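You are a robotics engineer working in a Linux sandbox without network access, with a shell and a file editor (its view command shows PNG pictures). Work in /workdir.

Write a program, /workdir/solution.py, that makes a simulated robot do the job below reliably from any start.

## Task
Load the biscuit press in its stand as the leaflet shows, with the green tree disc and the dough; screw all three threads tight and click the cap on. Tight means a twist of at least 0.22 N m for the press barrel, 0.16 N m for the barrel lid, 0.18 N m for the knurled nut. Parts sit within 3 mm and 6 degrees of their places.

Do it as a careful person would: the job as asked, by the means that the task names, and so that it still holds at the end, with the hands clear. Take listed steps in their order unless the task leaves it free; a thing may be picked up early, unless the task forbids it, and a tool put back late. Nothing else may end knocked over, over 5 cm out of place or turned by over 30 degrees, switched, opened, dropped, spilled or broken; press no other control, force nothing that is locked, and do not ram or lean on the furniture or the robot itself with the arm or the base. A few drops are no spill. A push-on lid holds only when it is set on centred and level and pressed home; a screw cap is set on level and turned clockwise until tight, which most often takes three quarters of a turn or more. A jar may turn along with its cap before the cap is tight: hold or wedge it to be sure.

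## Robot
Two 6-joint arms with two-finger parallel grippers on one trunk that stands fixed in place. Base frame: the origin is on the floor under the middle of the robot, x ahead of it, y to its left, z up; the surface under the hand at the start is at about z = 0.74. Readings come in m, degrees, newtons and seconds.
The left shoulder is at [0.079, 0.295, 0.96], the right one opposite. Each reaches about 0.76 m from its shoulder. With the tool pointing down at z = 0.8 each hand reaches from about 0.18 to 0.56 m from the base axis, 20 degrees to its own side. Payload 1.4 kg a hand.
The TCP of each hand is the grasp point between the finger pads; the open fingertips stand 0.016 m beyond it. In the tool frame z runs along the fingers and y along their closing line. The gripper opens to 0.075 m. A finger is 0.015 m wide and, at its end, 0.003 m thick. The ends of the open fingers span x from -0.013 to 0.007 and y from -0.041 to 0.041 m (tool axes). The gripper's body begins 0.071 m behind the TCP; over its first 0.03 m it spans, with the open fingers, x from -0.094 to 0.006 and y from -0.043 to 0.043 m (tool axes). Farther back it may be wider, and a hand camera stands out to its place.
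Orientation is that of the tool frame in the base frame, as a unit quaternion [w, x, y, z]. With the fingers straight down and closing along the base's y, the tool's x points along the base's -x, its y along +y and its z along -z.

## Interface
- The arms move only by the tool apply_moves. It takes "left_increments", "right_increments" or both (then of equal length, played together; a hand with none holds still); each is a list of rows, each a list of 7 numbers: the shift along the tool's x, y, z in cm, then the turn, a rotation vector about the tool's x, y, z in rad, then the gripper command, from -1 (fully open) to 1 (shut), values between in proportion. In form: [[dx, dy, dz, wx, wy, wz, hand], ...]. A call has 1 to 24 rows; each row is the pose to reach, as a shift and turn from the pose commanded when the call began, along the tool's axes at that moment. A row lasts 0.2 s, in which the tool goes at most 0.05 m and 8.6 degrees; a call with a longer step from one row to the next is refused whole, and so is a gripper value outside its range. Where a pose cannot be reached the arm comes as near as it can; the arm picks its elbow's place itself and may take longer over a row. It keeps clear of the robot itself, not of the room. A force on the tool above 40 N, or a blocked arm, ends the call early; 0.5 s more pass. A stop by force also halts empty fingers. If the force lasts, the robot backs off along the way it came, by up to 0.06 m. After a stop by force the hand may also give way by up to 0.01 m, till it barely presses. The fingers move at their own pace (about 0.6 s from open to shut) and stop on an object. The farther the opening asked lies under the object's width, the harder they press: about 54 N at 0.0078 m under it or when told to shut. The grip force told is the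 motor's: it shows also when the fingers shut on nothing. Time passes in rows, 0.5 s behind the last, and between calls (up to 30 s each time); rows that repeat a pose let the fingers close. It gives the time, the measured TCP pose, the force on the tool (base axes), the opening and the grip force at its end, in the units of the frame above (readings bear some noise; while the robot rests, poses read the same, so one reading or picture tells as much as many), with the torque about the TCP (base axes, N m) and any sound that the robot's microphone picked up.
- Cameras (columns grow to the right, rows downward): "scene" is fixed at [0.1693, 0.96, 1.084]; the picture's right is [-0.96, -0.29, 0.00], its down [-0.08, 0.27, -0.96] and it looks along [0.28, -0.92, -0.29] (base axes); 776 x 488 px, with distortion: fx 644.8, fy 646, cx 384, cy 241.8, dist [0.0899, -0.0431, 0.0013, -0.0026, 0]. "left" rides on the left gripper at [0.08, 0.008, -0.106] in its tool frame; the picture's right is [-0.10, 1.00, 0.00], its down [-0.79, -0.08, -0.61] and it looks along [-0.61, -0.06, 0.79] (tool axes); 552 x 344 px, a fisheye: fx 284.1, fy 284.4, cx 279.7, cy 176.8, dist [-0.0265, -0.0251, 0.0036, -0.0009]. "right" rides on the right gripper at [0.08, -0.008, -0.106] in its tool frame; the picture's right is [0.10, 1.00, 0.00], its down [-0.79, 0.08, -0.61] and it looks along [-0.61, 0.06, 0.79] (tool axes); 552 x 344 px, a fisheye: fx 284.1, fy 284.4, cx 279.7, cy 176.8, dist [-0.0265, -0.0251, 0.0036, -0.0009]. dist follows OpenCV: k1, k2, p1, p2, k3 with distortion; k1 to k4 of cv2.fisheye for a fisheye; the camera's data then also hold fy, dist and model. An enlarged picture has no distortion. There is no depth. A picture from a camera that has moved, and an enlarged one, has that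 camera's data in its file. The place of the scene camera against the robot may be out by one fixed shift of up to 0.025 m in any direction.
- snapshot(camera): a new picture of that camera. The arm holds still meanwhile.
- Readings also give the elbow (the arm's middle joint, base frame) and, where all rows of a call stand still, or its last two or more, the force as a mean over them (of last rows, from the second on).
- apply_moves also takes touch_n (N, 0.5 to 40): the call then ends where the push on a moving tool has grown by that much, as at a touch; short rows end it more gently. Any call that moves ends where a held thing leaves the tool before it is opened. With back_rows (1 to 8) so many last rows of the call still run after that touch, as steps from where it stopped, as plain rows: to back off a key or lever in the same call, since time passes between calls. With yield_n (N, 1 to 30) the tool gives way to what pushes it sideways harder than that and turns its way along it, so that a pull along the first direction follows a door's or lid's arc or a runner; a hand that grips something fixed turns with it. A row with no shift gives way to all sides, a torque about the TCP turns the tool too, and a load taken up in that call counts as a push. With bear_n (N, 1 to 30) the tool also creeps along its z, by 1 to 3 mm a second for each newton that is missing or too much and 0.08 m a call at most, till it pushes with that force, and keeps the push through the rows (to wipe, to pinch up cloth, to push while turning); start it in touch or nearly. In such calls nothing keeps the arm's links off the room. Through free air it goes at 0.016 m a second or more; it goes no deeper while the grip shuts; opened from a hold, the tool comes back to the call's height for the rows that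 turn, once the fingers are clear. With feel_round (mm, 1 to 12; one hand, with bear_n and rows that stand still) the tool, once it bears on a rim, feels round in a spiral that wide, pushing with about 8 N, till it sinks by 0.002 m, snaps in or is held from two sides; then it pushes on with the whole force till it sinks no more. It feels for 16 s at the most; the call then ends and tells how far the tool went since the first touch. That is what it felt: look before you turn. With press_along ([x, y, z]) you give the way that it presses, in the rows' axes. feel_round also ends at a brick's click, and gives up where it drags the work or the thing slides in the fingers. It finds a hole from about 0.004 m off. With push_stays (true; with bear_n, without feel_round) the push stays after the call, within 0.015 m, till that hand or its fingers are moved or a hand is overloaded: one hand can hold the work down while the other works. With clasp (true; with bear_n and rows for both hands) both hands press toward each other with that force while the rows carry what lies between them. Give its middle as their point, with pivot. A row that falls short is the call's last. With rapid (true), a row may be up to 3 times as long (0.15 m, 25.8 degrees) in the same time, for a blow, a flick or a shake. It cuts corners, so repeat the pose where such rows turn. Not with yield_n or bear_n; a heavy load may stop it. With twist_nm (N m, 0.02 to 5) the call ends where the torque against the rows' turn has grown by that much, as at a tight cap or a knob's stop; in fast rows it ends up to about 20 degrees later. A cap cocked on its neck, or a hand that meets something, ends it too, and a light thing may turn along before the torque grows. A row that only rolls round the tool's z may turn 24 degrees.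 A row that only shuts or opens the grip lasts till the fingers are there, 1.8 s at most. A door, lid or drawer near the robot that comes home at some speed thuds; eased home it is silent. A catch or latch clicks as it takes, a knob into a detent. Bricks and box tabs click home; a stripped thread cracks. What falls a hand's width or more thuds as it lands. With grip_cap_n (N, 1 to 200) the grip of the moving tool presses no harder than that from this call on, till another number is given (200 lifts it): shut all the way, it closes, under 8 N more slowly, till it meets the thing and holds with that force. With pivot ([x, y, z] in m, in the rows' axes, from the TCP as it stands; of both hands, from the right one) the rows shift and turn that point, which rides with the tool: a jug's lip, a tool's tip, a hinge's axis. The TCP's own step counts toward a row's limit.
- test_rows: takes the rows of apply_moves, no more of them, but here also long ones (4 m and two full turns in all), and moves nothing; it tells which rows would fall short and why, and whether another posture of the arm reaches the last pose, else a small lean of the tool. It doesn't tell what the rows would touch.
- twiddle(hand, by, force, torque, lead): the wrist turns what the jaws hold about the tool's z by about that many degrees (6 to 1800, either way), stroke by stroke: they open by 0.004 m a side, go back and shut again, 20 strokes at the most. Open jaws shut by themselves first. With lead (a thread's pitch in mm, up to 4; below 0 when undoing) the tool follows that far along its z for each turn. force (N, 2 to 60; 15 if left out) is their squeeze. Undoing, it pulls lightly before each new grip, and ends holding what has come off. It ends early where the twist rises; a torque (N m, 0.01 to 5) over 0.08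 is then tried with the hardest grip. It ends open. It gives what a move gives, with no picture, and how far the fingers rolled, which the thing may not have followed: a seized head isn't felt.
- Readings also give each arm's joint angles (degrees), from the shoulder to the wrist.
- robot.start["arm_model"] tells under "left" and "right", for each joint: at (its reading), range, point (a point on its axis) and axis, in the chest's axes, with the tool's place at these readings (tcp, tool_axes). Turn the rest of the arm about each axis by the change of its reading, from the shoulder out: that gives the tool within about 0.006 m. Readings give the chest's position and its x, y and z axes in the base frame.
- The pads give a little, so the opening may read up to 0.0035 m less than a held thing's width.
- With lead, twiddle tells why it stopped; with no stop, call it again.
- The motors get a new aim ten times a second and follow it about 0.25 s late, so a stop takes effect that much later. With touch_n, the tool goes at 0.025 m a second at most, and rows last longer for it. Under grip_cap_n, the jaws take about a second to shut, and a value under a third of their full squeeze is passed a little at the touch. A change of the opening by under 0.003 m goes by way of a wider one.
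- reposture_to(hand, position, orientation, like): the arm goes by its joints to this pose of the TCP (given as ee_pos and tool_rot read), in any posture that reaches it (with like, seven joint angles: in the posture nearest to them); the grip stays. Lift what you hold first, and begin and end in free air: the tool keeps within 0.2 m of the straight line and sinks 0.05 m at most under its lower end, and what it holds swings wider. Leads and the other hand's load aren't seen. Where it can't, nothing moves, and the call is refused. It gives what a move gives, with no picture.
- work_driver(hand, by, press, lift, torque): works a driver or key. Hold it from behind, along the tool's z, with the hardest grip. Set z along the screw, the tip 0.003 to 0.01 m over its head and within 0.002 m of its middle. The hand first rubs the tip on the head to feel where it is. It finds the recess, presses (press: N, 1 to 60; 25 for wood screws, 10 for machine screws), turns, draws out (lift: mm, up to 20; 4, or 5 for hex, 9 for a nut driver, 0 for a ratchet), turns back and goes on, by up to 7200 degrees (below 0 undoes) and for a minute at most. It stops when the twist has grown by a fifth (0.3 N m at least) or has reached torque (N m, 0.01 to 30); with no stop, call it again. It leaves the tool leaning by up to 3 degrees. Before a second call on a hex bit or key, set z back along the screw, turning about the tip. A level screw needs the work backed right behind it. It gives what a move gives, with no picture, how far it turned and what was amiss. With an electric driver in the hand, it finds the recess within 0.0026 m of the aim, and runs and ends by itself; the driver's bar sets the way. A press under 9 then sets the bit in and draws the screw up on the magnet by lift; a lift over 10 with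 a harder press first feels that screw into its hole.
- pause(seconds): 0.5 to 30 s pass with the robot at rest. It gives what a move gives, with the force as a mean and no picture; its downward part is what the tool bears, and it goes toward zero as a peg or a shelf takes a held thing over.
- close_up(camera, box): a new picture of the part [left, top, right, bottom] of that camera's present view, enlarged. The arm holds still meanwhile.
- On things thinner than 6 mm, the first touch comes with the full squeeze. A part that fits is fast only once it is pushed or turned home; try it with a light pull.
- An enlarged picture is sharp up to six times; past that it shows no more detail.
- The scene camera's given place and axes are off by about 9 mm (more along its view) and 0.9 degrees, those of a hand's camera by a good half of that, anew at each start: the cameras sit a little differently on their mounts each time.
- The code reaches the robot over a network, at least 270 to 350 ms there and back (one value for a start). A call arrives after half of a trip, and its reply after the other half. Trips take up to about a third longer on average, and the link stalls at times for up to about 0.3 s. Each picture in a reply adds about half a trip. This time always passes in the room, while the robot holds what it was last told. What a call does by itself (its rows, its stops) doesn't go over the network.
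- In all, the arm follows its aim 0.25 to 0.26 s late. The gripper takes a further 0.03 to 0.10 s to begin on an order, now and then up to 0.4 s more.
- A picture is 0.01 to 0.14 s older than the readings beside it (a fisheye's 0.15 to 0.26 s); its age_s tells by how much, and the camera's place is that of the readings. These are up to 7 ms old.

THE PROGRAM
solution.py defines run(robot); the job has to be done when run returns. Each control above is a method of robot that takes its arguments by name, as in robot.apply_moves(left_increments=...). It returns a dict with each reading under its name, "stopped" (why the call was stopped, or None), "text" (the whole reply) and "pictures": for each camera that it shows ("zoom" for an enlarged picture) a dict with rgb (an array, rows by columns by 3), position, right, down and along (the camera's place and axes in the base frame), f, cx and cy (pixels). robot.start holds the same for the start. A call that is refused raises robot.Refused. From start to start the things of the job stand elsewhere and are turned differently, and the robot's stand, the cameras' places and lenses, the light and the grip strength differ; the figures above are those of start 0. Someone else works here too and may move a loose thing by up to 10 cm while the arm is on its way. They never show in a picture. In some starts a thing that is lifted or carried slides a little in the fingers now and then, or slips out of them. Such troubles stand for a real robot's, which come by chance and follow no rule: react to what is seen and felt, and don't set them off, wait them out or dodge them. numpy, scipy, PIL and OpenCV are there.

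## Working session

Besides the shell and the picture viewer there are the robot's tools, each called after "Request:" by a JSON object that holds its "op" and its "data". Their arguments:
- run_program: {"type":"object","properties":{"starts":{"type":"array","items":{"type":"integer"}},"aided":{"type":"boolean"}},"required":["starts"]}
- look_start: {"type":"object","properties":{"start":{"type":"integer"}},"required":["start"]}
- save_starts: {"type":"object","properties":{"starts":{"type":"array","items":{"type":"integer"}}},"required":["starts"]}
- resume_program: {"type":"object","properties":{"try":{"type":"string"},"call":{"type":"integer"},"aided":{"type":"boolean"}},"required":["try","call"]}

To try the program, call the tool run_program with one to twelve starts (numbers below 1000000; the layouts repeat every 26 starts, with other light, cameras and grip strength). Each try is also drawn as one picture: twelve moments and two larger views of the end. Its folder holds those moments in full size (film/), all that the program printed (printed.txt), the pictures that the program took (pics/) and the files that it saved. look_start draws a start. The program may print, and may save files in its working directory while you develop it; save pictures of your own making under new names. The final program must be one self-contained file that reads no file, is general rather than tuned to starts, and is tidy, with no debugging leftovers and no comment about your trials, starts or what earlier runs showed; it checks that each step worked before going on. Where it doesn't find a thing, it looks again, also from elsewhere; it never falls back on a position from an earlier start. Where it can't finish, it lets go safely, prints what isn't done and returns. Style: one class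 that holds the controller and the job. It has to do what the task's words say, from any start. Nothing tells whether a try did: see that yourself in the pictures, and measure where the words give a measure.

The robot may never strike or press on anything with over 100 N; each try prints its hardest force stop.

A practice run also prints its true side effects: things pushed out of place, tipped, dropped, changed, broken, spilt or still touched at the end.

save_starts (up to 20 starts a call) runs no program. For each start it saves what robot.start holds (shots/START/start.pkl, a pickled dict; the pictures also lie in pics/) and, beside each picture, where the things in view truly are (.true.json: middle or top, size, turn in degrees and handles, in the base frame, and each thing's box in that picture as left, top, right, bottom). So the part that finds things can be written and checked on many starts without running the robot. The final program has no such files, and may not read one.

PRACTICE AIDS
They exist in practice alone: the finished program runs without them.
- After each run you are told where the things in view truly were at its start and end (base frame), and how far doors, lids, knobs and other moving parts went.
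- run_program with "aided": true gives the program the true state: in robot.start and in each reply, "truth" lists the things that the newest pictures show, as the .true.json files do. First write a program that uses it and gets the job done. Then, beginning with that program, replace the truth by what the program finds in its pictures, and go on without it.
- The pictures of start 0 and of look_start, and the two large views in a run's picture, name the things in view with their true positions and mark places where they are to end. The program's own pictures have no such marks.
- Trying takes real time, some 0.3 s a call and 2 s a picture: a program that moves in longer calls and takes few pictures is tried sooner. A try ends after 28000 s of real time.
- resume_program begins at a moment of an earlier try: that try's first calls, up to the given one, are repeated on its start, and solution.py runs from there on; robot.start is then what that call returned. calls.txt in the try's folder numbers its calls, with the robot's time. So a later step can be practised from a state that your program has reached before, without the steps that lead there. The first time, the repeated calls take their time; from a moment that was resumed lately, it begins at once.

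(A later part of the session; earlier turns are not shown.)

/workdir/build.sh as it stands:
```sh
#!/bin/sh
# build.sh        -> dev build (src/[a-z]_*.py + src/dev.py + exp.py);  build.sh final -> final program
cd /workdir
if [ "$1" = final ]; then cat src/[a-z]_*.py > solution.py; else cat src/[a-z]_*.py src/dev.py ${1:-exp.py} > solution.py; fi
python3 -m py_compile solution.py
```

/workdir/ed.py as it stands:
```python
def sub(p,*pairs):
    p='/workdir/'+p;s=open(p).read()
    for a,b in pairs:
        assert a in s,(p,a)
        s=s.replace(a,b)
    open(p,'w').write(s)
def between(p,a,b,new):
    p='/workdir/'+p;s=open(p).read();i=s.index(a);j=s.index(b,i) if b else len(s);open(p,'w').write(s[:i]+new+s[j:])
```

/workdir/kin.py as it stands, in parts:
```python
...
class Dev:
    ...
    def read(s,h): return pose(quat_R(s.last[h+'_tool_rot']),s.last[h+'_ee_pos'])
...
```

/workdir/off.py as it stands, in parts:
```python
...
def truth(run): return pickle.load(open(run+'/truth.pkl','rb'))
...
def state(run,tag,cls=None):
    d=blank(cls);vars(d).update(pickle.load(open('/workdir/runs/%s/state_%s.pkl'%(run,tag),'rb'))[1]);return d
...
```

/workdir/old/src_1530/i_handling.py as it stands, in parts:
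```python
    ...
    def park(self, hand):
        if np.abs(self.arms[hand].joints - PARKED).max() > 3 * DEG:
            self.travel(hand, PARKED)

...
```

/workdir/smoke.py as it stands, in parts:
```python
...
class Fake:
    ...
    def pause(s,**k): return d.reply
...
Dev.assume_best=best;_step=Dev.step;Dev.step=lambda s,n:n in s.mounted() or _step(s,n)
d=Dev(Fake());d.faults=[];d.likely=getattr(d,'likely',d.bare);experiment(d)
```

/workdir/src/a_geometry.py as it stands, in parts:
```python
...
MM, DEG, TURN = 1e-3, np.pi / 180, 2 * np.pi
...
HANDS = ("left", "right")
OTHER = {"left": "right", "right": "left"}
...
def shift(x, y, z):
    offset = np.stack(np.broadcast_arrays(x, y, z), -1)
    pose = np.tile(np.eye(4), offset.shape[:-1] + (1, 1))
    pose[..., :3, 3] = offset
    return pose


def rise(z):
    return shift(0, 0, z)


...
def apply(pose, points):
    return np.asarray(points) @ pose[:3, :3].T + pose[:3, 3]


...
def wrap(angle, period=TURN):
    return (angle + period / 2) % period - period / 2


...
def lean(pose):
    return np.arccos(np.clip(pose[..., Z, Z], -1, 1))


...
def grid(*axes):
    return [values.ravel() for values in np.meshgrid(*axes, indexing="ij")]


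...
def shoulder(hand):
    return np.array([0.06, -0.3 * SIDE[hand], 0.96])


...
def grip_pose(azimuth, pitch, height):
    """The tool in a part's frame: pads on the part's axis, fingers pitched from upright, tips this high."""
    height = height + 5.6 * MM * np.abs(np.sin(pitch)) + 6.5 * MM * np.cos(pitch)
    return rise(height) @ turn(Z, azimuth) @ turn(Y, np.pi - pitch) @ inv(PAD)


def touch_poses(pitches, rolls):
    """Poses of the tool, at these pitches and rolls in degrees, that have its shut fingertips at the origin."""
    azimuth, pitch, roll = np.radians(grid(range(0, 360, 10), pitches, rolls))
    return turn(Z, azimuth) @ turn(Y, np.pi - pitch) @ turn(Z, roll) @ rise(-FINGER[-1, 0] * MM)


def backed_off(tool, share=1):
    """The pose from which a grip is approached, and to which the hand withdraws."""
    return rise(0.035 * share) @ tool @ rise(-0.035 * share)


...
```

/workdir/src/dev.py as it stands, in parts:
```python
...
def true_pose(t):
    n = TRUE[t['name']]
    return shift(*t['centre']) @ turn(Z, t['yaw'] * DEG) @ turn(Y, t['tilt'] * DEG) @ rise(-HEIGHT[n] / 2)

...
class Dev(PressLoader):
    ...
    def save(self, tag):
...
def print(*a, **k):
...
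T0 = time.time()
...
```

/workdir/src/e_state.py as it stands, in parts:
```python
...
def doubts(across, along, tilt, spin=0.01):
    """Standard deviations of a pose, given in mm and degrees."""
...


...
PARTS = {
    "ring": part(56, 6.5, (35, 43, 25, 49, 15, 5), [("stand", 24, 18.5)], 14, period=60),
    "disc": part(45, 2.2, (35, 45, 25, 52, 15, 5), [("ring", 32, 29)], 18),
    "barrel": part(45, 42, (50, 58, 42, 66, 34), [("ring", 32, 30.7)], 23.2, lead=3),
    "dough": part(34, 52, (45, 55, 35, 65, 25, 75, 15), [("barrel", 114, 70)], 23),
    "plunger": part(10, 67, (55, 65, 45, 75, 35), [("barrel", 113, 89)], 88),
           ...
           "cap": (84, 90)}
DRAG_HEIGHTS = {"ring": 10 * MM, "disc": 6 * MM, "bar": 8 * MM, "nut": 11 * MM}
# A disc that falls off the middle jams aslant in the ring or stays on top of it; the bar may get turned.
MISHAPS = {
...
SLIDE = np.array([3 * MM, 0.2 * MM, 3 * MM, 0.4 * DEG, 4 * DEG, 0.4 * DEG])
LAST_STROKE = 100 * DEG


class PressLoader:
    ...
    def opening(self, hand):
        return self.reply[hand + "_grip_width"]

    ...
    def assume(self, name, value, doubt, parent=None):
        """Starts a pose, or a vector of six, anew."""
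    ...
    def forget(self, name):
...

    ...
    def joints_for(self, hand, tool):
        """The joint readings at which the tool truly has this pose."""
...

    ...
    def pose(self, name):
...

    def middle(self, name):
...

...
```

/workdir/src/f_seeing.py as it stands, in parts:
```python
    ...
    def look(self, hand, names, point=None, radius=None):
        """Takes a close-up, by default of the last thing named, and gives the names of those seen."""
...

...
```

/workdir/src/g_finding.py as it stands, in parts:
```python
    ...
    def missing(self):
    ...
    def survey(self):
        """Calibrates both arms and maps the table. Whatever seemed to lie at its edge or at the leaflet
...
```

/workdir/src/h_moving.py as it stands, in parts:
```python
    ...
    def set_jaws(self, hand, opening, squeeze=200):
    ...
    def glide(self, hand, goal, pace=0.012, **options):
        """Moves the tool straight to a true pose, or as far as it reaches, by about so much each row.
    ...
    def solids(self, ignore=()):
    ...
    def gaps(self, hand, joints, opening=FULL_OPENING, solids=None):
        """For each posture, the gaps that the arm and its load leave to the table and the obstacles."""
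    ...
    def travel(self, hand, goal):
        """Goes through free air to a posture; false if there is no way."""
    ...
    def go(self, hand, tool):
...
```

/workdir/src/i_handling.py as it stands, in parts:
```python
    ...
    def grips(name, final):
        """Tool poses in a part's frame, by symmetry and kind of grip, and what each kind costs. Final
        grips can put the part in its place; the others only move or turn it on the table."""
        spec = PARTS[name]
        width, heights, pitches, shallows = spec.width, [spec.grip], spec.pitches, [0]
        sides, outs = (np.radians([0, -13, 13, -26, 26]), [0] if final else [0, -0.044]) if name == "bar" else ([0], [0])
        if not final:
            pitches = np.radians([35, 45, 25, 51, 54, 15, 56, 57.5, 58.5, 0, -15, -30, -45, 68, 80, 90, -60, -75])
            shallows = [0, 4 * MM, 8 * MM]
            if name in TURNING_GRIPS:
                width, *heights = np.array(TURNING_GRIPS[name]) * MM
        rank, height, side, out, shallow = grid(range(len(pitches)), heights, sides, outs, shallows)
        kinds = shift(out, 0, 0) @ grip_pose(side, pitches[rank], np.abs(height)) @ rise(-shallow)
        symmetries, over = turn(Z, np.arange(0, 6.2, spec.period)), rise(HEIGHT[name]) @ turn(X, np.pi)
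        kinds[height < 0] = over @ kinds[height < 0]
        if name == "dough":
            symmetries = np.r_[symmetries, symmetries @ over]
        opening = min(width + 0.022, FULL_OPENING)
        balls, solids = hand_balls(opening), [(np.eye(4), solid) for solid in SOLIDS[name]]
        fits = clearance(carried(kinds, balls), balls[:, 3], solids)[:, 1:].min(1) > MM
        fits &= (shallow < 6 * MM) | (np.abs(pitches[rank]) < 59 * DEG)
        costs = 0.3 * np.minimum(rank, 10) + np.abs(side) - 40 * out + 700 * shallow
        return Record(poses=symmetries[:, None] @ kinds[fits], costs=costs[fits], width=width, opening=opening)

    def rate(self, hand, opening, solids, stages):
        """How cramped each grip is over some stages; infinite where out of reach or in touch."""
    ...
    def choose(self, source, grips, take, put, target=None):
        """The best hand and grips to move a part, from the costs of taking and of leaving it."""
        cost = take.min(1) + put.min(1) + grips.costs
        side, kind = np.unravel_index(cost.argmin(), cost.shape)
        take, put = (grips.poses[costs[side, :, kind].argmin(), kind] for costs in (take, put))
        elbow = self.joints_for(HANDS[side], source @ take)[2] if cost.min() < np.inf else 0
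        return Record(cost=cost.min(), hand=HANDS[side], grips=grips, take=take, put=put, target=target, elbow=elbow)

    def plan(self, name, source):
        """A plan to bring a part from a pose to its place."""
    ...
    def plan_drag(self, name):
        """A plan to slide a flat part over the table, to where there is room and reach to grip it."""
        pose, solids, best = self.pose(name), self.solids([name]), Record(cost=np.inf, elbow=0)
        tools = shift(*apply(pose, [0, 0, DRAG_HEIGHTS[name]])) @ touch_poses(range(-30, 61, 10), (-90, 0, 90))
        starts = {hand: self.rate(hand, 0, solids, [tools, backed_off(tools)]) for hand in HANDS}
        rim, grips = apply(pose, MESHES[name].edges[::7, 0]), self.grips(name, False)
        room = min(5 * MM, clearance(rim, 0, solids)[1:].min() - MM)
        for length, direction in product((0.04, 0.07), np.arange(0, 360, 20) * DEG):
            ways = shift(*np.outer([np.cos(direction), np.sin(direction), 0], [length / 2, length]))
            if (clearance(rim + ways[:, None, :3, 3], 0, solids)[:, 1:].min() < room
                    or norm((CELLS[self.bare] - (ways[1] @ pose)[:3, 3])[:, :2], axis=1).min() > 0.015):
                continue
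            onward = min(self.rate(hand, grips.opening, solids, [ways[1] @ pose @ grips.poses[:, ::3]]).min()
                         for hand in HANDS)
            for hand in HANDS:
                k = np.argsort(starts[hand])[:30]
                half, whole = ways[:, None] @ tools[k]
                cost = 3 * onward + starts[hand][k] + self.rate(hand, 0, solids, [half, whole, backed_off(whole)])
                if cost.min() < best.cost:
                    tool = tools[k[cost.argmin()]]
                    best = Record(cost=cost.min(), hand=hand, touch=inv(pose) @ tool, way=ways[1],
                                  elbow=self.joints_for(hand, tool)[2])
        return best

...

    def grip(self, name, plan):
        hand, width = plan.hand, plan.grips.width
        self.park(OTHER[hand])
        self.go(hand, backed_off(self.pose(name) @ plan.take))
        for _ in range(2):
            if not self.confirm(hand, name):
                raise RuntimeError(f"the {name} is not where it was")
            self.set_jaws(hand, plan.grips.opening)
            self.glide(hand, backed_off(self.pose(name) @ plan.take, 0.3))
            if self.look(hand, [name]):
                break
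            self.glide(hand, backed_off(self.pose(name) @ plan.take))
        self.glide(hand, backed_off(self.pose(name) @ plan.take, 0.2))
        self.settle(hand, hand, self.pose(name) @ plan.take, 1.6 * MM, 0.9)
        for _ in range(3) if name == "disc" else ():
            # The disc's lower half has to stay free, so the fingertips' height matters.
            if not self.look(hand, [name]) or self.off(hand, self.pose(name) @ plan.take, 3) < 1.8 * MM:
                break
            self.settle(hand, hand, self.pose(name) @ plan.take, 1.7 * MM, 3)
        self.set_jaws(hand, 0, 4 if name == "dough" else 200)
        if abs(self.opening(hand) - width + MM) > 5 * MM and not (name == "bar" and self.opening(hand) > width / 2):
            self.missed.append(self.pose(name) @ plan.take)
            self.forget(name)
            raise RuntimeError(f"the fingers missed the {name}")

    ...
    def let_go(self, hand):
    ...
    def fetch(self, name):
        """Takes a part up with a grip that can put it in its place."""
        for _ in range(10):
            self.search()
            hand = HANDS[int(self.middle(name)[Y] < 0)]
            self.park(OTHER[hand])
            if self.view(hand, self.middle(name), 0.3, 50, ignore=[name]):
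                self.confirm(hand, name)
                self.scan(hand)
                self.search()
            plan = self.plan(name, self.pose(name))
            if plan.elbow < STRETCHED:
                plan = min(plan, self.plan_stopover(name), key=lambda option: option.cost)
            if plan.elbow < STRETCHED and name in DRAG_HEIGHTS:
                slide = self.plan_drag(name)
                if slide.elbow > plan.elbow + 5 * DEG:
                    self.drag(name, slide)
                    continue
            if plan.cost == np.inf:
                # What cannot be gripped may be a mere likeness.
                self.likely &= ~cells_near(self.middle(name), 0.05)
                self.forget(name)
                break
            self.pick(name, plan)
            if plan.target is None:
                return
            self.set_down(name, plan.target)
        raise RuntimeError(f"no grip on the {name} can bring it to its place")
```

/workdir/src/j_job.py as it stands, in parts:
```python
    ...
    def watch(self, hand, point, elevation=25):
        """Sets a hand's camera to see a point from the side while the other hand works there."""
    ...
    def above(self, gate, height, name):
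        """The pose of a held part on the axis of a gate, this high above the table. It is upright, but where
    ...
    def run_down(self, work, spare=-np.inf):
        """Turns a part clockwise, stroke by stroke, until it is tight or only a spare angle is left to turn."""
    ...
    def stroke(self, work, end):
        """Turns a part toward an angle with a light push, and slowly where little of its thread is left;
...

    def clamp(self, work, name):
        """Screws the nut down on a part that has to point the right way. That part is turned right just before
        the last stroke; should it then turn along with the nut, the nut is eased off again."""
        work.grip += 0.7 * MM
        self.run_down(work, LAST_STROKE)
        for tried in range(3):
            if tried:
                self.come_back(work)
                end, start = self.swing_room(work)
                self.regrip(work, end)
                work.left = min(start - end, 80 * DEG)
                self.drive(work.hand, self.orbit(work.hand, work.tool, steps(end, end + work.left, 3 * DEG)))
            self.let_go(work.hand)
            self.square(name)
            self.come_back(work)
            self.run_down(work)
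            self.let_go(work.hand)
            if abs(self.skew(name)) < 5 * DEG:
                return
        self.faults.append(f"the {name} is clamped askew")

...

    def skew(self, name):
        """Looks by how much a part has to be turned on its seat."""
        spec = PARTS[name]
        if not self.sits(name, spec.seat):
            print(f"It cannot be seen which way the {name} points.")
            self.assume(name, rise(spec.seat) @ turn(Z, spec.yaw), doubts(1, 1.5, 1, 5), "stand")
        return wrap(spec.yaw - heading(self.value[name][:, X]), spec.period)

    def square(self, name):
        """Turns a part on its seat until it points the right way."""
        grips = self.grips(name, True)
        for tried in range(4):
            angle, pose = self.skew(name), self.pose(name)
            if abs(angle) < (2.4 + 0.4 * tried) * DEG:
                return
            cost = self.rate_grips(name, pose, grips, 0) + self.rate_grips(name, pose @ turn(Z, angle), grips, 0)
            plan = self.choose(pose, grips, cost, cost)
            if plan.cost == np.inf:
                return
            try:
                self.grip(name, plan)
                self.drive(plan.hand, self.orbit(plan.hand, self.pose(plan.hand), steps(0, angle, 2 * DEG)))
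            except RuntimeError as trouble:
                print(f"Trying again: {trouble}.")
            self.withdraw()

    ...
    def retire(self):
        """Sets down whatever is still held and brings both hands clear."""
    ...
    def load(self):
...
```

View /workdir/v/a.png

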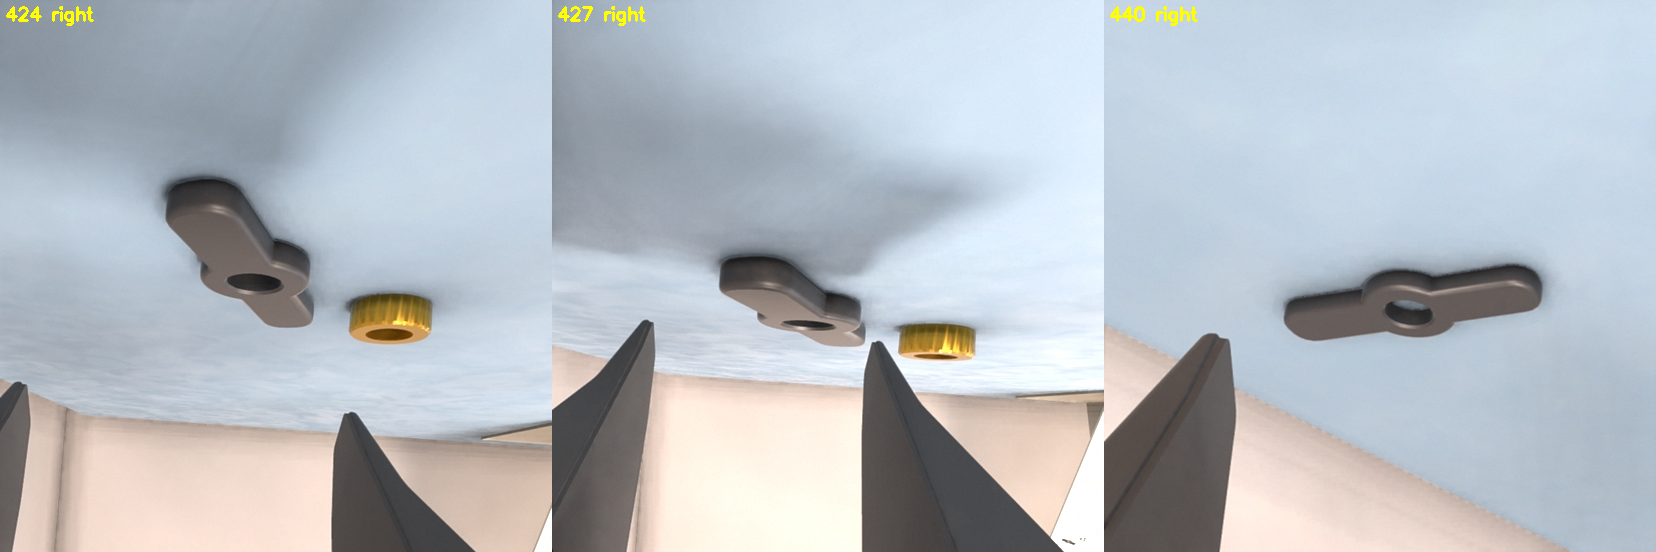

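```bash
cd /workdir; cat > c75.py <<'E'
import glob, re, pickle, numpy as np
for r in sorted(glob.glob('runs/0[345][0-9]_*')):
    try: t = open(r + '/log.txt').read()
    except Exception: continue
    for m in re.finditer(r'Trying again: the (?:(\w+) is not where|fingers missed the (\w+))', t):
        name = m.group(1) or m.group(2); i = t.rfind('PICK', 0, m.start())
        before = re.findall(r'#(\d+)[lr] ', t[:i])[-1]; mid = re.findall(r'#(\d+)[lr] ', t[i:m.start()]); after = re.findall(r'#(\d+)[lr] ', t[m.end():])
        try: T = [pickle.load(open(r + '/d/%04d.pkl' % int(n), 'rb'))['truth'][name] for n in (before, mid[-1], after[min(3, len(after) - 1)])]
        except Exception: continue
        e = lambda a, b: '%s %d' % (((np.array(b['centre']) - a['centre']) * 1e3).round().astype(int), (b['yaw'] - a['yaw'] + 180) % 360 - 180)
        print(r[5:], int(r.split('start')[1]) % 26, name, 'moved' if m.group(1) else 'MISSED', T[0]['centre'][:2], e(T[0], T[1]), '|', e(T[1], T[2]))
E
python3 c75.py; grep -l "PICK cap right.* at \[ 75" runs/*/log.txt
```

```text
033_start4 4 disc MISSED [0.5, 0.073] [0 0 0] 0 | [ 1 -1  0] 2
033_start4 4 disc MISSED [0.501, 0.072] [0 0 0] 0 | [0 0 0] -1
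033_start4 4 disc MISSED [0.501, 0.072] [0 0 0] 0 | [0 0 0] 2
033_start4 4 disc MISSED [0.501, 0.072] [0 0 0] 0 | [0 1 0] 0
033_start4 4 disc MISSED [0.501, 0.073] [0 0 0] 0 | [0 0 0] 0
033_start4 4 disc MISSED [0.501, 0.073] [0 0 0] 0 | [ 0 -1  0] -1
035_start30 4 bar moved [0.596, -0.271] [-91 -37   0] 7 | [0 0 0] 0
036_start101 23 ring MISSED [0.22, 0.244] [0 0 0] 0 | [0 0 0] 0
036_start101 23 ring MISSED [0.22, 0.244] [0 0 0] 0 | [0 0 0] 0
036_start101 23 ring MISSED [0.22, 0.244] [0 0 0] 0 | [0 0 0] 0
036_start101 23 ring MISSED [0.22, 0.244] [0 0 0] 0 | [0 0 0] 0
036_start101 23 ring MISSED [0.22, 0.244] [0 0 0] 0 | [0 0 0] 0
036_start101 23 ring MISSED [0.22, 0.244] [0 0 0] 0 | [0 0 0] 0
036_start90 12 bar MISSED [0.754, -0.304] [0 0 0] 0 | [0 0 0] 0
036_start90 12 bar MISSED [0.754, -0.304] [0 0 0] 0 | [0 0 0] 0
036_start90 12 bar MISSED [0.754, -0.304] [0 0 0] 0 | [0 0 0] 0
036_start90 12 bar MISSED [0.754, -0.304] [0 0 0] 0 | [0 0 0] 0
044_start103 25 disc MISSED [0.545, 0.032] [0 0 0] 0 | [-5  3 10] -46
047_start159 3 barrel moved [0.636, 0.019] [0 0 0] 0 | [0 0 0] 0
047_start161 5 ring moved [0.644, 0.292] [ 72 -31   0] 0 | [-63   5   0] 9
047_start163 7 dough moved [0.353, 0.26] [-51 -30   0] -1 | [-10  -6   0] 0
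047_start166 10 cap moved [0.558, -0.226] [87 15  0] 3 | [0 0 0] 0
047_start167 11 ring moved [0.371, -0.129] [ 13 -66   0] 2 | [0 0 0] 0
047_start168 12 disc MISSED [0.527, 0.049] [0 0 0] 0 | [0 0 0] 0
047_start168 12 disc MISSED [0.527, 0.049] [0 0 0] 0 | [0 0 0] -5
047_start168 12 disc MISSED [0.527, 0.049] [0 0 0] 0 | [ 0  0 -1] -1
047_start168 12 disc MISSED [0.527, 0.049] [0 0 0] 0 | [0 0 0] 0
047_start168 12 disc MISSED [0.527, 0.049] [0 0 0] 0 | [0 0 0] 2
047_start168 12 disc MISSED [0.527, 0.049] [0 0 0] 0 | [0 1 0] -9
049_start194 12 ring moved [0.242, 0.108] [-71 -13   0] -1 | [0 0 0] 0
049_start199 17 barrel moved [0.362, -0.162] [25 66  0] 1 | [0 0 0] 0
049_start200 18 bar moved [0.376, -0.477] [-54   2   0] -4 | [0 0 0] 0
049_start204 22 lid moved [0.555, -0.472] [-51 -53   0] -2 | [0 0 0] 0
051_start209 1 nut moved [0.49, -0.38] [47 32  0] 6 | [0 0 0] 0
051_start222 14 bar moved [0.486, -0.232] [ 68 -63   0] 4 | [0 0 0] 0
051_start238 4 cap moved [0.755, -0.137] [-75  58   0] -5 | [0 0 0] 0
052_start255 21 nut moved [0.352, -0.448] [ 89 -11   0] -3 | [0 0 0] 0
052_start260 0 ring moved [0.31, 0.33] [74 64  0] 2 | [0 0 0] 0
052_start264 4 cap MISSED [0.755, -0.137] [0 0 0] 0 | [49 -3  0] 130
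052_start265 5 bar moved [0.355, 0.042] [-5  0  0] -3 | [1 1 0] 2
052_start268 8 barrel moved [0.686, 0.071] [-54  25   0] 2 | [0 0 0] 0
052_start298 12 bar MISSED [0.694, -0.283] [0 0 0] 0 | [ 96 -43   0] -126
runs/035_start30/log.txt
runs/051_start238/log.txt
runs/052_start264/log.txt
```

```bash
cd /workdir; cat > c76.py <<'E'
from off import *
for r in ('052_start264', '051_start238'):
    d = state(r, 'cap'); P = d.pose('cap'); h = 'right'; print(r, P[:3, 3])
    for pitch, height in ((57.5, 10.5), (58.5, 10.5), (59.5, 10.5), (59.5, 13), (60.5, 13), (60.5, 15), (61.5, 15)):
        az = np.arange(-20, 40, 2) * DEG; q = d.joints_for(h, shift(*P[:3, 3]) @ grip_pose(az, pitch * DEG, height * MM)); k = q[:, 2].argmax()
        q4 = d.joints_for(h, shift(*P[:3, 3]) @ grip_pose(az[k], pitch * DEG, height * MM) @ rise(-.004))
        print(pitch, height, 'az', round(az[k] / DEG), 'elbow %.1f %.1f' % (q[k, 2] / DEG, q4[2] / DEG), 'gap %.1f %.1f' % tuple(d.gaps(h, np.array([q[k], q4]), .06, d.solids(['cap']))[:, 0] * 1e3))
    for pitch in (50, 60, 70, 80):
        T = shift(*P[:3, 3] + [.008, 0, .025]) @ touch_poses([pitch], (-90, 0, 90)); c = d.rate(h, 0, d.solids(['cap']), [T]); print('touch', pitch, c.min(), d.joints_for(h, T[c.argmin()]) / DEG)
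import json
out = []
for s in range(26):
    f = glob.glob('runs/0[45]*_start*'); f = [x for x in f if int(x.split('start')[1]) % 26 == s and glob.glob(x + '/state_ring.pkl')][-1]
    v = pickle.load(open(f + '/state_ring.pkl', 'rb'))[1]
    out += [(round(min(norm((v['value'][n][:3, 3] - shoulder(h))[:2]) for h in HANDS), 3), s, n) for n in PARTS if n in v['things']]
print(*['%.3f/%d/%s' % x for x in sorted(out)[::-1][:14]])
E
python3 c76.py; grep -A8 "PICK cap" runs/035_start30/log.txt | cut -c1-150 | head -12
```

```text
052_start264 [ 0.75 -0.14  0.74]
57.5 10.5 az -20 elbow 13.8 13.8 gap -0.8 1.1
58.5 10.5 az -20 elbow 13.8 13.8 gap -3.5 -1.7
59.5 10.5 az 12 elbow 24.2 30.5 gap -7.7 -5.7
59.5 13 az 12 elbow 24.6 30.8 gap -5.2 -3.2
60.5 13 az 12 elbow 29.3 34.2 gap -8.1 -6.1
60.5 15 az 12 elbow 29.5 34.4 gap -6.1 -4.1
61.5 15 az 12 elbow 33.1 37.3 gap -8.9 -7.0
touch 50 4.824217723877494 [ 13.    86.32  28.31  19.04  76.88 -97.3 ]
touch 60 0.27173534291115853 [ 15.31  81.08  48.47  -7.15  85.8  -88.38]
touch 70 0.9666618173828517 [ 18.22  84.91  50.56 -23.02  97.72 -83.05]
touch 80 inf [ 21.21  95.4   38.45 -30.85 110.92 -81.86]
051_start238 [ 0.75 -0.14  0.74]
57.5 10.5 az -20 elbow 13.8 13.8 gap -0.8 1.2
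58.5 10.5 az -20 elbow 13.8 13.8 gap -3.5 -1.6
59.5 10.5 az 12 elbow 21.7 29.2 gap -7.7 -5.7
59.5 13 az 12 elbow 22.3 29.4 gap -5.2 -3.2
60.5 13 az 12 elbow 27.8 33.1 gap -8.0 -6.1
60.5 15 az 12 elbow 28.1 33.3 gap -6.0 -4.1
61.5 15 az 12 elbow 31.9 36.3 gap -8.9 -7.0
touch 50 5.5890684814071765 [ 13.06  87.16  26.66  19.94  76.77 -97.23]
touch 60 0.2923304675428898 [ 15.37  81.39  47.82  -6.75  85.7  -88.29]
touch 70 0.9652187413225342 [ 18.27  85.16  50.01 -22.64  97.63 -82.95]
touch 80 inf [ 21.27  95.72  37.72 -30.35 110.85 -81.76]
PICK cap right cost 10.8 pitch 57 at [ 755.87 -138.9   739.98] tilt 0 VIA [ 0.47 -0.2 ]
   #635r cap 0.80/0/0.7
   #638r cap 0.61/1/1.6 s6.2 s5.3 s2.7 s3.2
   width 0.0356 53.6
   #647r cap 0.48/5/6.5
   #654r cap 0.83/5/8.6
   #655 wide right
PICK cap right cost 0.6 pitch 45 at [ 481.36 -200.8   740.06] tilt 0 
   #657r cap 0.86/0/0.6
   #660r cap 0.82/1/0.8 s2.4 s2.1
   width 0.0363 54.1
== checkpoint cap_held call 665 time 1313.3 real 1342Traceback (most recent call last):
  File "/workdir/c76.py", line 14, in <module>
    v = pickle.load(open(f + '/state_ring.pkl', 'rb'))[1]
        ~~~~~~~~~~~^^^^^^^^^^^^^^^^^^^^^^^^^^^^^^^^^^^
EOFError: Ran out of input
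```

```bash
cd /workdir; cat > c77.py <<'E'
import glob, re, pickle, numpy as np
n = 0
for r in sorted(glob.glob('runs/0[345][0-9]_*')):
    try: t = open(r + '/log.txt').read()
    except Exception: continue
    n += t.count('PICK')
    for m in re.finditer(r'Trying again: the (\w+) slipped', t):
        name = m.group(1); after = re.findall(r'#(\d+)[lr] ', t[m.end():]); stage = 'held' if t.rfind(name + '_held', 0, m.start()) > t.rfind('PICK', 0, m.start()) else 'lift'
        try: T = pickle.load(open(r + '/d/%04d.pkl' % int(after[min(2, len(after) - 1)]), 'rb'))['truth'][name]
        except Exception: continue
        print(r[5:8], r.split('start')[1], name, stage, T['centre'][2], 'tilt', T['tilt'], 'OK' if '>> %s' % name in t[m.end():] and 'DOES NOT' not in t[t.rfind('>> %s' % name):][:200] else 'FAIL', end='; ')
print(n, 'picks')
E
python3 c77.py; cat src/d_colours.py | sed -n 1,60p
```

```text
043 102 ring held 0.749 tilt 0 OK; 046 129 dough lift 0.758 tilt 90 OK; 046 93 ring held 0.773 tilt 0 OK; 047 168 disc held 0.766 tilt 27 FAIL; 052 255 ring held 0.749 tilt 0 OK; 052 255 disc held 0.756 tilt 14 OK; 052 257 nut held 0.746 tilt 0 OK; 608 picks

# ----------------------------------------------------------------------- spotting things by colour

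def paint(hue, saturation, value, height=0, radius=0, tilts=(0,), leans=()):
    """What a thing looks like: ranges of colour (degrees, per cent) in a patch round a point of its
    axis (mm), the tilts (degrees) at which it may rest and those at which it may end after a fall."""
    return Record(hue=hue, saturation=saturation, value=value, spot=np.array([0, 0, height]) * MM, radius=radius * MM,
                  tilts=np.radians(tilts), fallen=np.radians(tilts + leans))


BLUISH = paint((180, 240), (7, 50), (25, 95))
TABLE_RGB = np.array([102, 115, 128], np.float32)
TABLE_PAINT = paint((195, 225), (13, 28), (42, 58))
PAINTS = {
    "stand": paint((15, 50), (7, 24), (52, 85), 20, 75),
    "heart": paint((-20, 15), (25, 55), (45, 130), 4, 22),
    "star": paint((34, 60), (50, 100), (55, 130), 4, 22),
    "disc": paint((105, 160), (25, 75), (25, 90), 4, 22),
    "lid": paint((-12, 10), (48, 100), (25, 110), 14, 28, leans=(132.5, 90)),
    "coaster": paint((0, 70), (0, 16), (64, 130), 5, 44),
    "dough": paint((32, 50), (28, 56), (40, 130), 33, 25, tilts=(0, 90), leans=(65,)),
    "nut": paint((32, 56), (48, 100), (20, 110), 7, 17),
    "cap": paint((0, 360), (0, 22), (8, 33), 17, 19, leans=(180, 90, 64)),
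    "bar": paint((0, 360), (0, 22), (8, 33), 6, 28),
    "plunger": paint((0, 70), (0, 16), (58, 130), 6, 19, leans=(96.6, 80, 107)),
    "barrel": paint((-35, 14), (11, 70), (22, 62), 75, 24, leans=(90, 35, 70, 108)),
    "ring": paint((0, 360), (0, 12), (40, 130), 14, 31, leans=(180, 90)),
}
CELL = 4 * MM
CELLS = np.stack(np.meshgrid(np.arange(0.05, 0.95, CELL), np.arange(-0.75, 0.75, CELL), TABLE), -1)[:, :, 0]


def as_hsv(rgb):
    return cv2.cvtColor(rgb / np.float32(255), cv2.COLOR_RGB2HSV) * np.float32([1, 100, 100])


def painted(hsv, colour):
    hue, saturation, value = np.moveaxis(hsv, -1, 0)
    return ((((hue - colour.hue[0]) % 360 <= colour.hue[1] - colour.hue[0]) | (saturation < 4))
            & (saturation == np.clip(saturation, *colour.saturation)) & (value == np.clip(value, *colour.value)))


def balanced(rgb, free):
    """A picture with light and colour cast taken out, so that the table looks the same all over."""
    rgb = rgb.astype(np.float32)
    even = cv2.morphologyEx(rgb.sum(2), cv2.MORPH_GRADIENT, np.ones((7, 7))) < 0.1 * rgb.sum(2)
    table = np.dstack([rgb, np.ones_like(free)]) * (painted(as_hsv(rgb), BLUISH) & even & free)[..., None]
    local = cv2.GaussianBlur(table, (0, 0), 25) + 0.03 * table.mean((0, 1)) + 1e-6 * np.float32([*TABLE_RGB, 1])
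    return rgb * TABLE_RGB * local[..., 3:] / local[..., :3]


def hulls(view, patches):
    """A mask of a wide view that covers the hull of each set of points, with a margin."""
    mask = np.zeros(view.lens["rgb"].shape[:2], np.uint8)
    for pixels in fisheye(apply(inv(view.camera), patches), view.lens):
        cv2.fillConvexPoly(mask, cv2.convexHull(pixels.round().astype(np.int32)), 1)
    return cv2.dilate(mask, np.ones((7, 7))) > 0


def explain(view, name, pose):
```

```bash
cd /workdir; cat > p.py <<'E'
from ed import *
J, I = 'src/j_job.py', 'src/i_handling.py'
between(J, '    def clamp(', '    def skew(', '''    def clamp(self, work, name):
        """Screws the nut down on a part that has to point the right way, and turns that part right just before
        the last stroke. Later it is too late: turning either of them back would loosen the lid."""
        hand = work.hand
        work.grip += 0.7 * MM
        self.run_down(work, LAST_STROKE)
        self.let_go(hand)
        self.square(name)
        self.park(OTHER[hand])
        self.go(hand, backed_off(work.tool))
        self.watch(OTHER[hand], self.middle(work.name))
        self.glide(hand, rise(0.012) @ work.tool)
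        self.look(hand, ["stand", work.name], self.middle(work.name), 0.09)
        self.run_down(work)
        self.let_go(hand)
        if abs(self.skew(name) - SKEW_AHEAD) > 6 * DEG:
            self.faults.append(f"the {name} is clamped askew")

''')
sub(J, ('''            try:
                self.grip(name, plan)
''', '''            try:
                self.grip(name, plan, 2)  # so light a grip slips before the lid can come loose
'''), ('wrap(spec.yaw - heading', 'wrap(spec.yaw - heading'), ('abs(self.skew(name) - SKEW_AHEAD) > 6 * DEG', 'abs(self.skew(name)) > 6 * DEG'),
    ('angle, pose = self.skew(name), self.pose(name)', 'angle, pose = self.skew(name) + NUT_DRAG, self.pose(name)'))
sub('src/e_state.py', ('yaw=91', 'yaw=90'), ('LAST_STROKE = 100 * DEG\n', 'LAST_STROKE = 100 * DEG\nNUT_DRAG = 1.3 * DEG  # how far the nut takes the bar along as it comes tight\n'),
    ('DRAG_HEIGHTS = {"ring": 10 * MM, "disc": 6 * MM, "bar": 8 * MM, "nut": 11 * MM}\n',
     '# Where the fingertips touch a part to slide it (mm): how high, and how far behind its middle.\nDRAG_POINTS = {"ring": (10, 0), "disc": (6, 0), "bar": (8, 0), "nut": (11, 0), "cap": (28, 10)}\n'))
sub(I, ('''        sides, outs = (np.radians([0, -13, 13, -26, 26]), [0] if final else [0, -0.044]) if name == "bar" else ([0], [0])
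''', '''        sides = np.radians([0, -13, 13, -26, 26] if name == "bar" else [0])
'''), ('rank, height, side, out, shallow = grid(range(len(pitches)), heights, sides, outs, shallows)', 'rank, height, side, shallow = grid(range(len(pitches)), heights, sides, shallows)'),
    ('shift(out, 0, 0) @ grip_pose', 'grip_pose'), (' - 40 * out', ''),
    ('''        return Record(poses=symmetries[:, None] @ kinds[fits], costs=costs[fits], width=width, opening=opening)
''', '''        # A hard squeeze would crush the dough, and shoot a part out that is held by the very tips.
        squeezes = np.where((shallow > 0) | (name == "dough"), 4, 200)
        return Record(poses=symmetries[:, None] @ kinds[fits], costs=costs[fits], squeezes=squeezes[fits].tolist(),
                      width=width, opening=opening)
'''),
    ('''grips=grips, take=take, put=put, target=target, elbow=elbow)''', '''grips=grips, take=take, put=put, target=target, elbow=elbow,
                      squeeze=grips.squeezes[kind])'''),
    ('slide a flat part', 'slide a low part'),
    ('''        tools = shift(*apply(pose, [0, 0, DRAG_HEIGHTS[name]])) @ touch_poses''', '''        height, behind = np.array(DRAG_POINTS[name]) * MM
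        tools = shift(*apply(pose, [0, 0, height])) @ touch_poses'''),
    ('tool = tools[k[cost.argmin()]]', 'tool = shift(*ways[1, :3, 3] * -behind / length) @ tools[k[cost.argmin()]]'),
    ('name in DRAG_HEIGHTS:', 'name in DRAG_POINTS and lean(self.pose(name)) < 40 * DEG:'),
    ('def grip(self, name, plan):', 'def grip(self, name, plan, squeeze):'), ('4 if name == "dough" else 200', 'squeeze'),
    (' and not (name == "bar" and self.opening(hand) > width / 2):', ':'), ('self.grip(name, plan)', 'self.grip(name, plan, plan.squeeze)'))
E
python3 p.py; cat > e8.py <<'E'

def told(d, name):
    d.robot.snapshot(camera='left'); d.robot.snapshot(camera='right'); t = d.robot.truth
    return '%s true %s tilt %s' % (name, ((np.array(t[name]['centre']) - [0, 0, .74]) * 1e3).round(), t[name]['tilt'])
def drop(d, name, rng):
    gate = PARTS[name].gates[0]; d.save(name); d.missed = []
    try:
        d.fetch(name); hand = d.parent[name]
        goal = d.joints_for(hand, d.above(gate, gate.mouth + 0.025, name) @ inv(d.value[name])); f = rng.uniform(0, 0.8)
        d.travel(hand, d.arms[hand].joints * (1 - f) + goal * f); z = d.height(name)
        d.forget(name); d.set_jaws(hand, 0.075); d.robot.pause(seconds=2); print('XX DROP h %.0f' % (z * 1e3), told(d, name)); d.retire()
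    except RuntimeError as e: print('XX first', e, told(d, name)); d.retire()
    d.save(name + '_down')
    for k in range(3):
        try: d.fetch(name); print('XX GOT', told(d, name)); d.retire(); break
        except (RuntimeError, ValueError) as e: print('XX', e, told(d, name)); d.retire()
        if time.time() - T0 > 1700: break
    if name in d.missing(): d.assume(name, true_pose(d.robot.truth[name]), doubts(3, 3, 3))
def experiment(d):
    n = int(os.getcwd().split('start')[-1]); rng = np.random.default_rng(n); d.survey()
    names = ['cap'] * (n % 26 == 4) + rng.permutation(['barrel', 'plunger', 'lid', 'dough'] + ['cap'] * (n % 26 != 4)).tolist()
    for name in names * 2:
        if time.time() - T0 < 1300: drop(d, name, rng)
E
export OMP_NUM_THREADS=1 OPENBLAS_NUM_THREADS=1; ./build.sh e8.py; sed -i 's/d.faults=\[\];//; s/d.likely=getattr/d.faults=[];d.likely=getattr/' smoke.py; timeout 300 python3 smoke.py 052_start264 ring 4 | cut -c1-130 | head -24;  ./build.sh; python3 smoke.py 049_start220 nut 4 | tail -2 | cut -c1-150; ./build.sh e8.py
```

```text
== checkpoint cap call 59 time 95.4 real 0
DRAG cap right cost 3.2 pitch 60 elbow 46 at [ 751.01 -141.58  739.99] way [-70.   0.] s0.0
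   #66 turn -0 dz 5.0 twist 0.00 w 0.0 top 0.0 pad [ 257.5 -216.7   30.2] [0, 0, 0]
   #67 turn 0 dz 1.0 twist 0.00 w 0.0 top 0.0 pad [ 187.5 -216.6   31.2] [0, 0, 0]
PICK cap right cost 0.7 pitch 45 at [ 681.01 -141.58  739.99] tilt 0  s0.0
   width 0.038 0.1
XX DROP h 218 cap true [ 755. -137.   13.] tilt 0
== checkpoint cap_down call 86 time 95.4 real 13
PICK cap right cost 0.0 pitch 45 at [528.08 -80.48 957.72] tilt 0  s0.0
   width 0.038 0.1
XX GOT cap true [ 755. -137.   13.] tilt 0
== checkpoint dough call 105 time 95.4 real 13
PICK dough right cost 0.0 pitch 45 at [268.93  88.06 739.99] tilt 0  s0.0
   width 0.034 0.1
XX DROP h 47 dough true [272.  86.  32.] tilt 0
== checkpoint dough_down call 120 time 95.4 real 14
PICK dough right cost 0.0 pitch 45 at [286.85 105.6  787.03] tilt 0  s0.0
   width 0.034 0.1
XX GOT dough true [272.  86.  32.] tilt 0
== checkpoint barrel call 140 time 95.4 real 14
PICK barrel left cost 0.0 pitch 50 at [502.63 238.87 740.01] tilt 0  s0.0
   width 0.045 0.1
XX DROP h 47 barrel true [502. 240.  45.] tilt 0
>> cap foot [  0.   0. 211.] lean 0.0 yaw 0.0 stand [524.4  45.3] 35.2 TRUE [-121. -199.    0.] -76.0 0 [0.527, 0.047] 35.0
Not done: the bar is clamped askew.
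```

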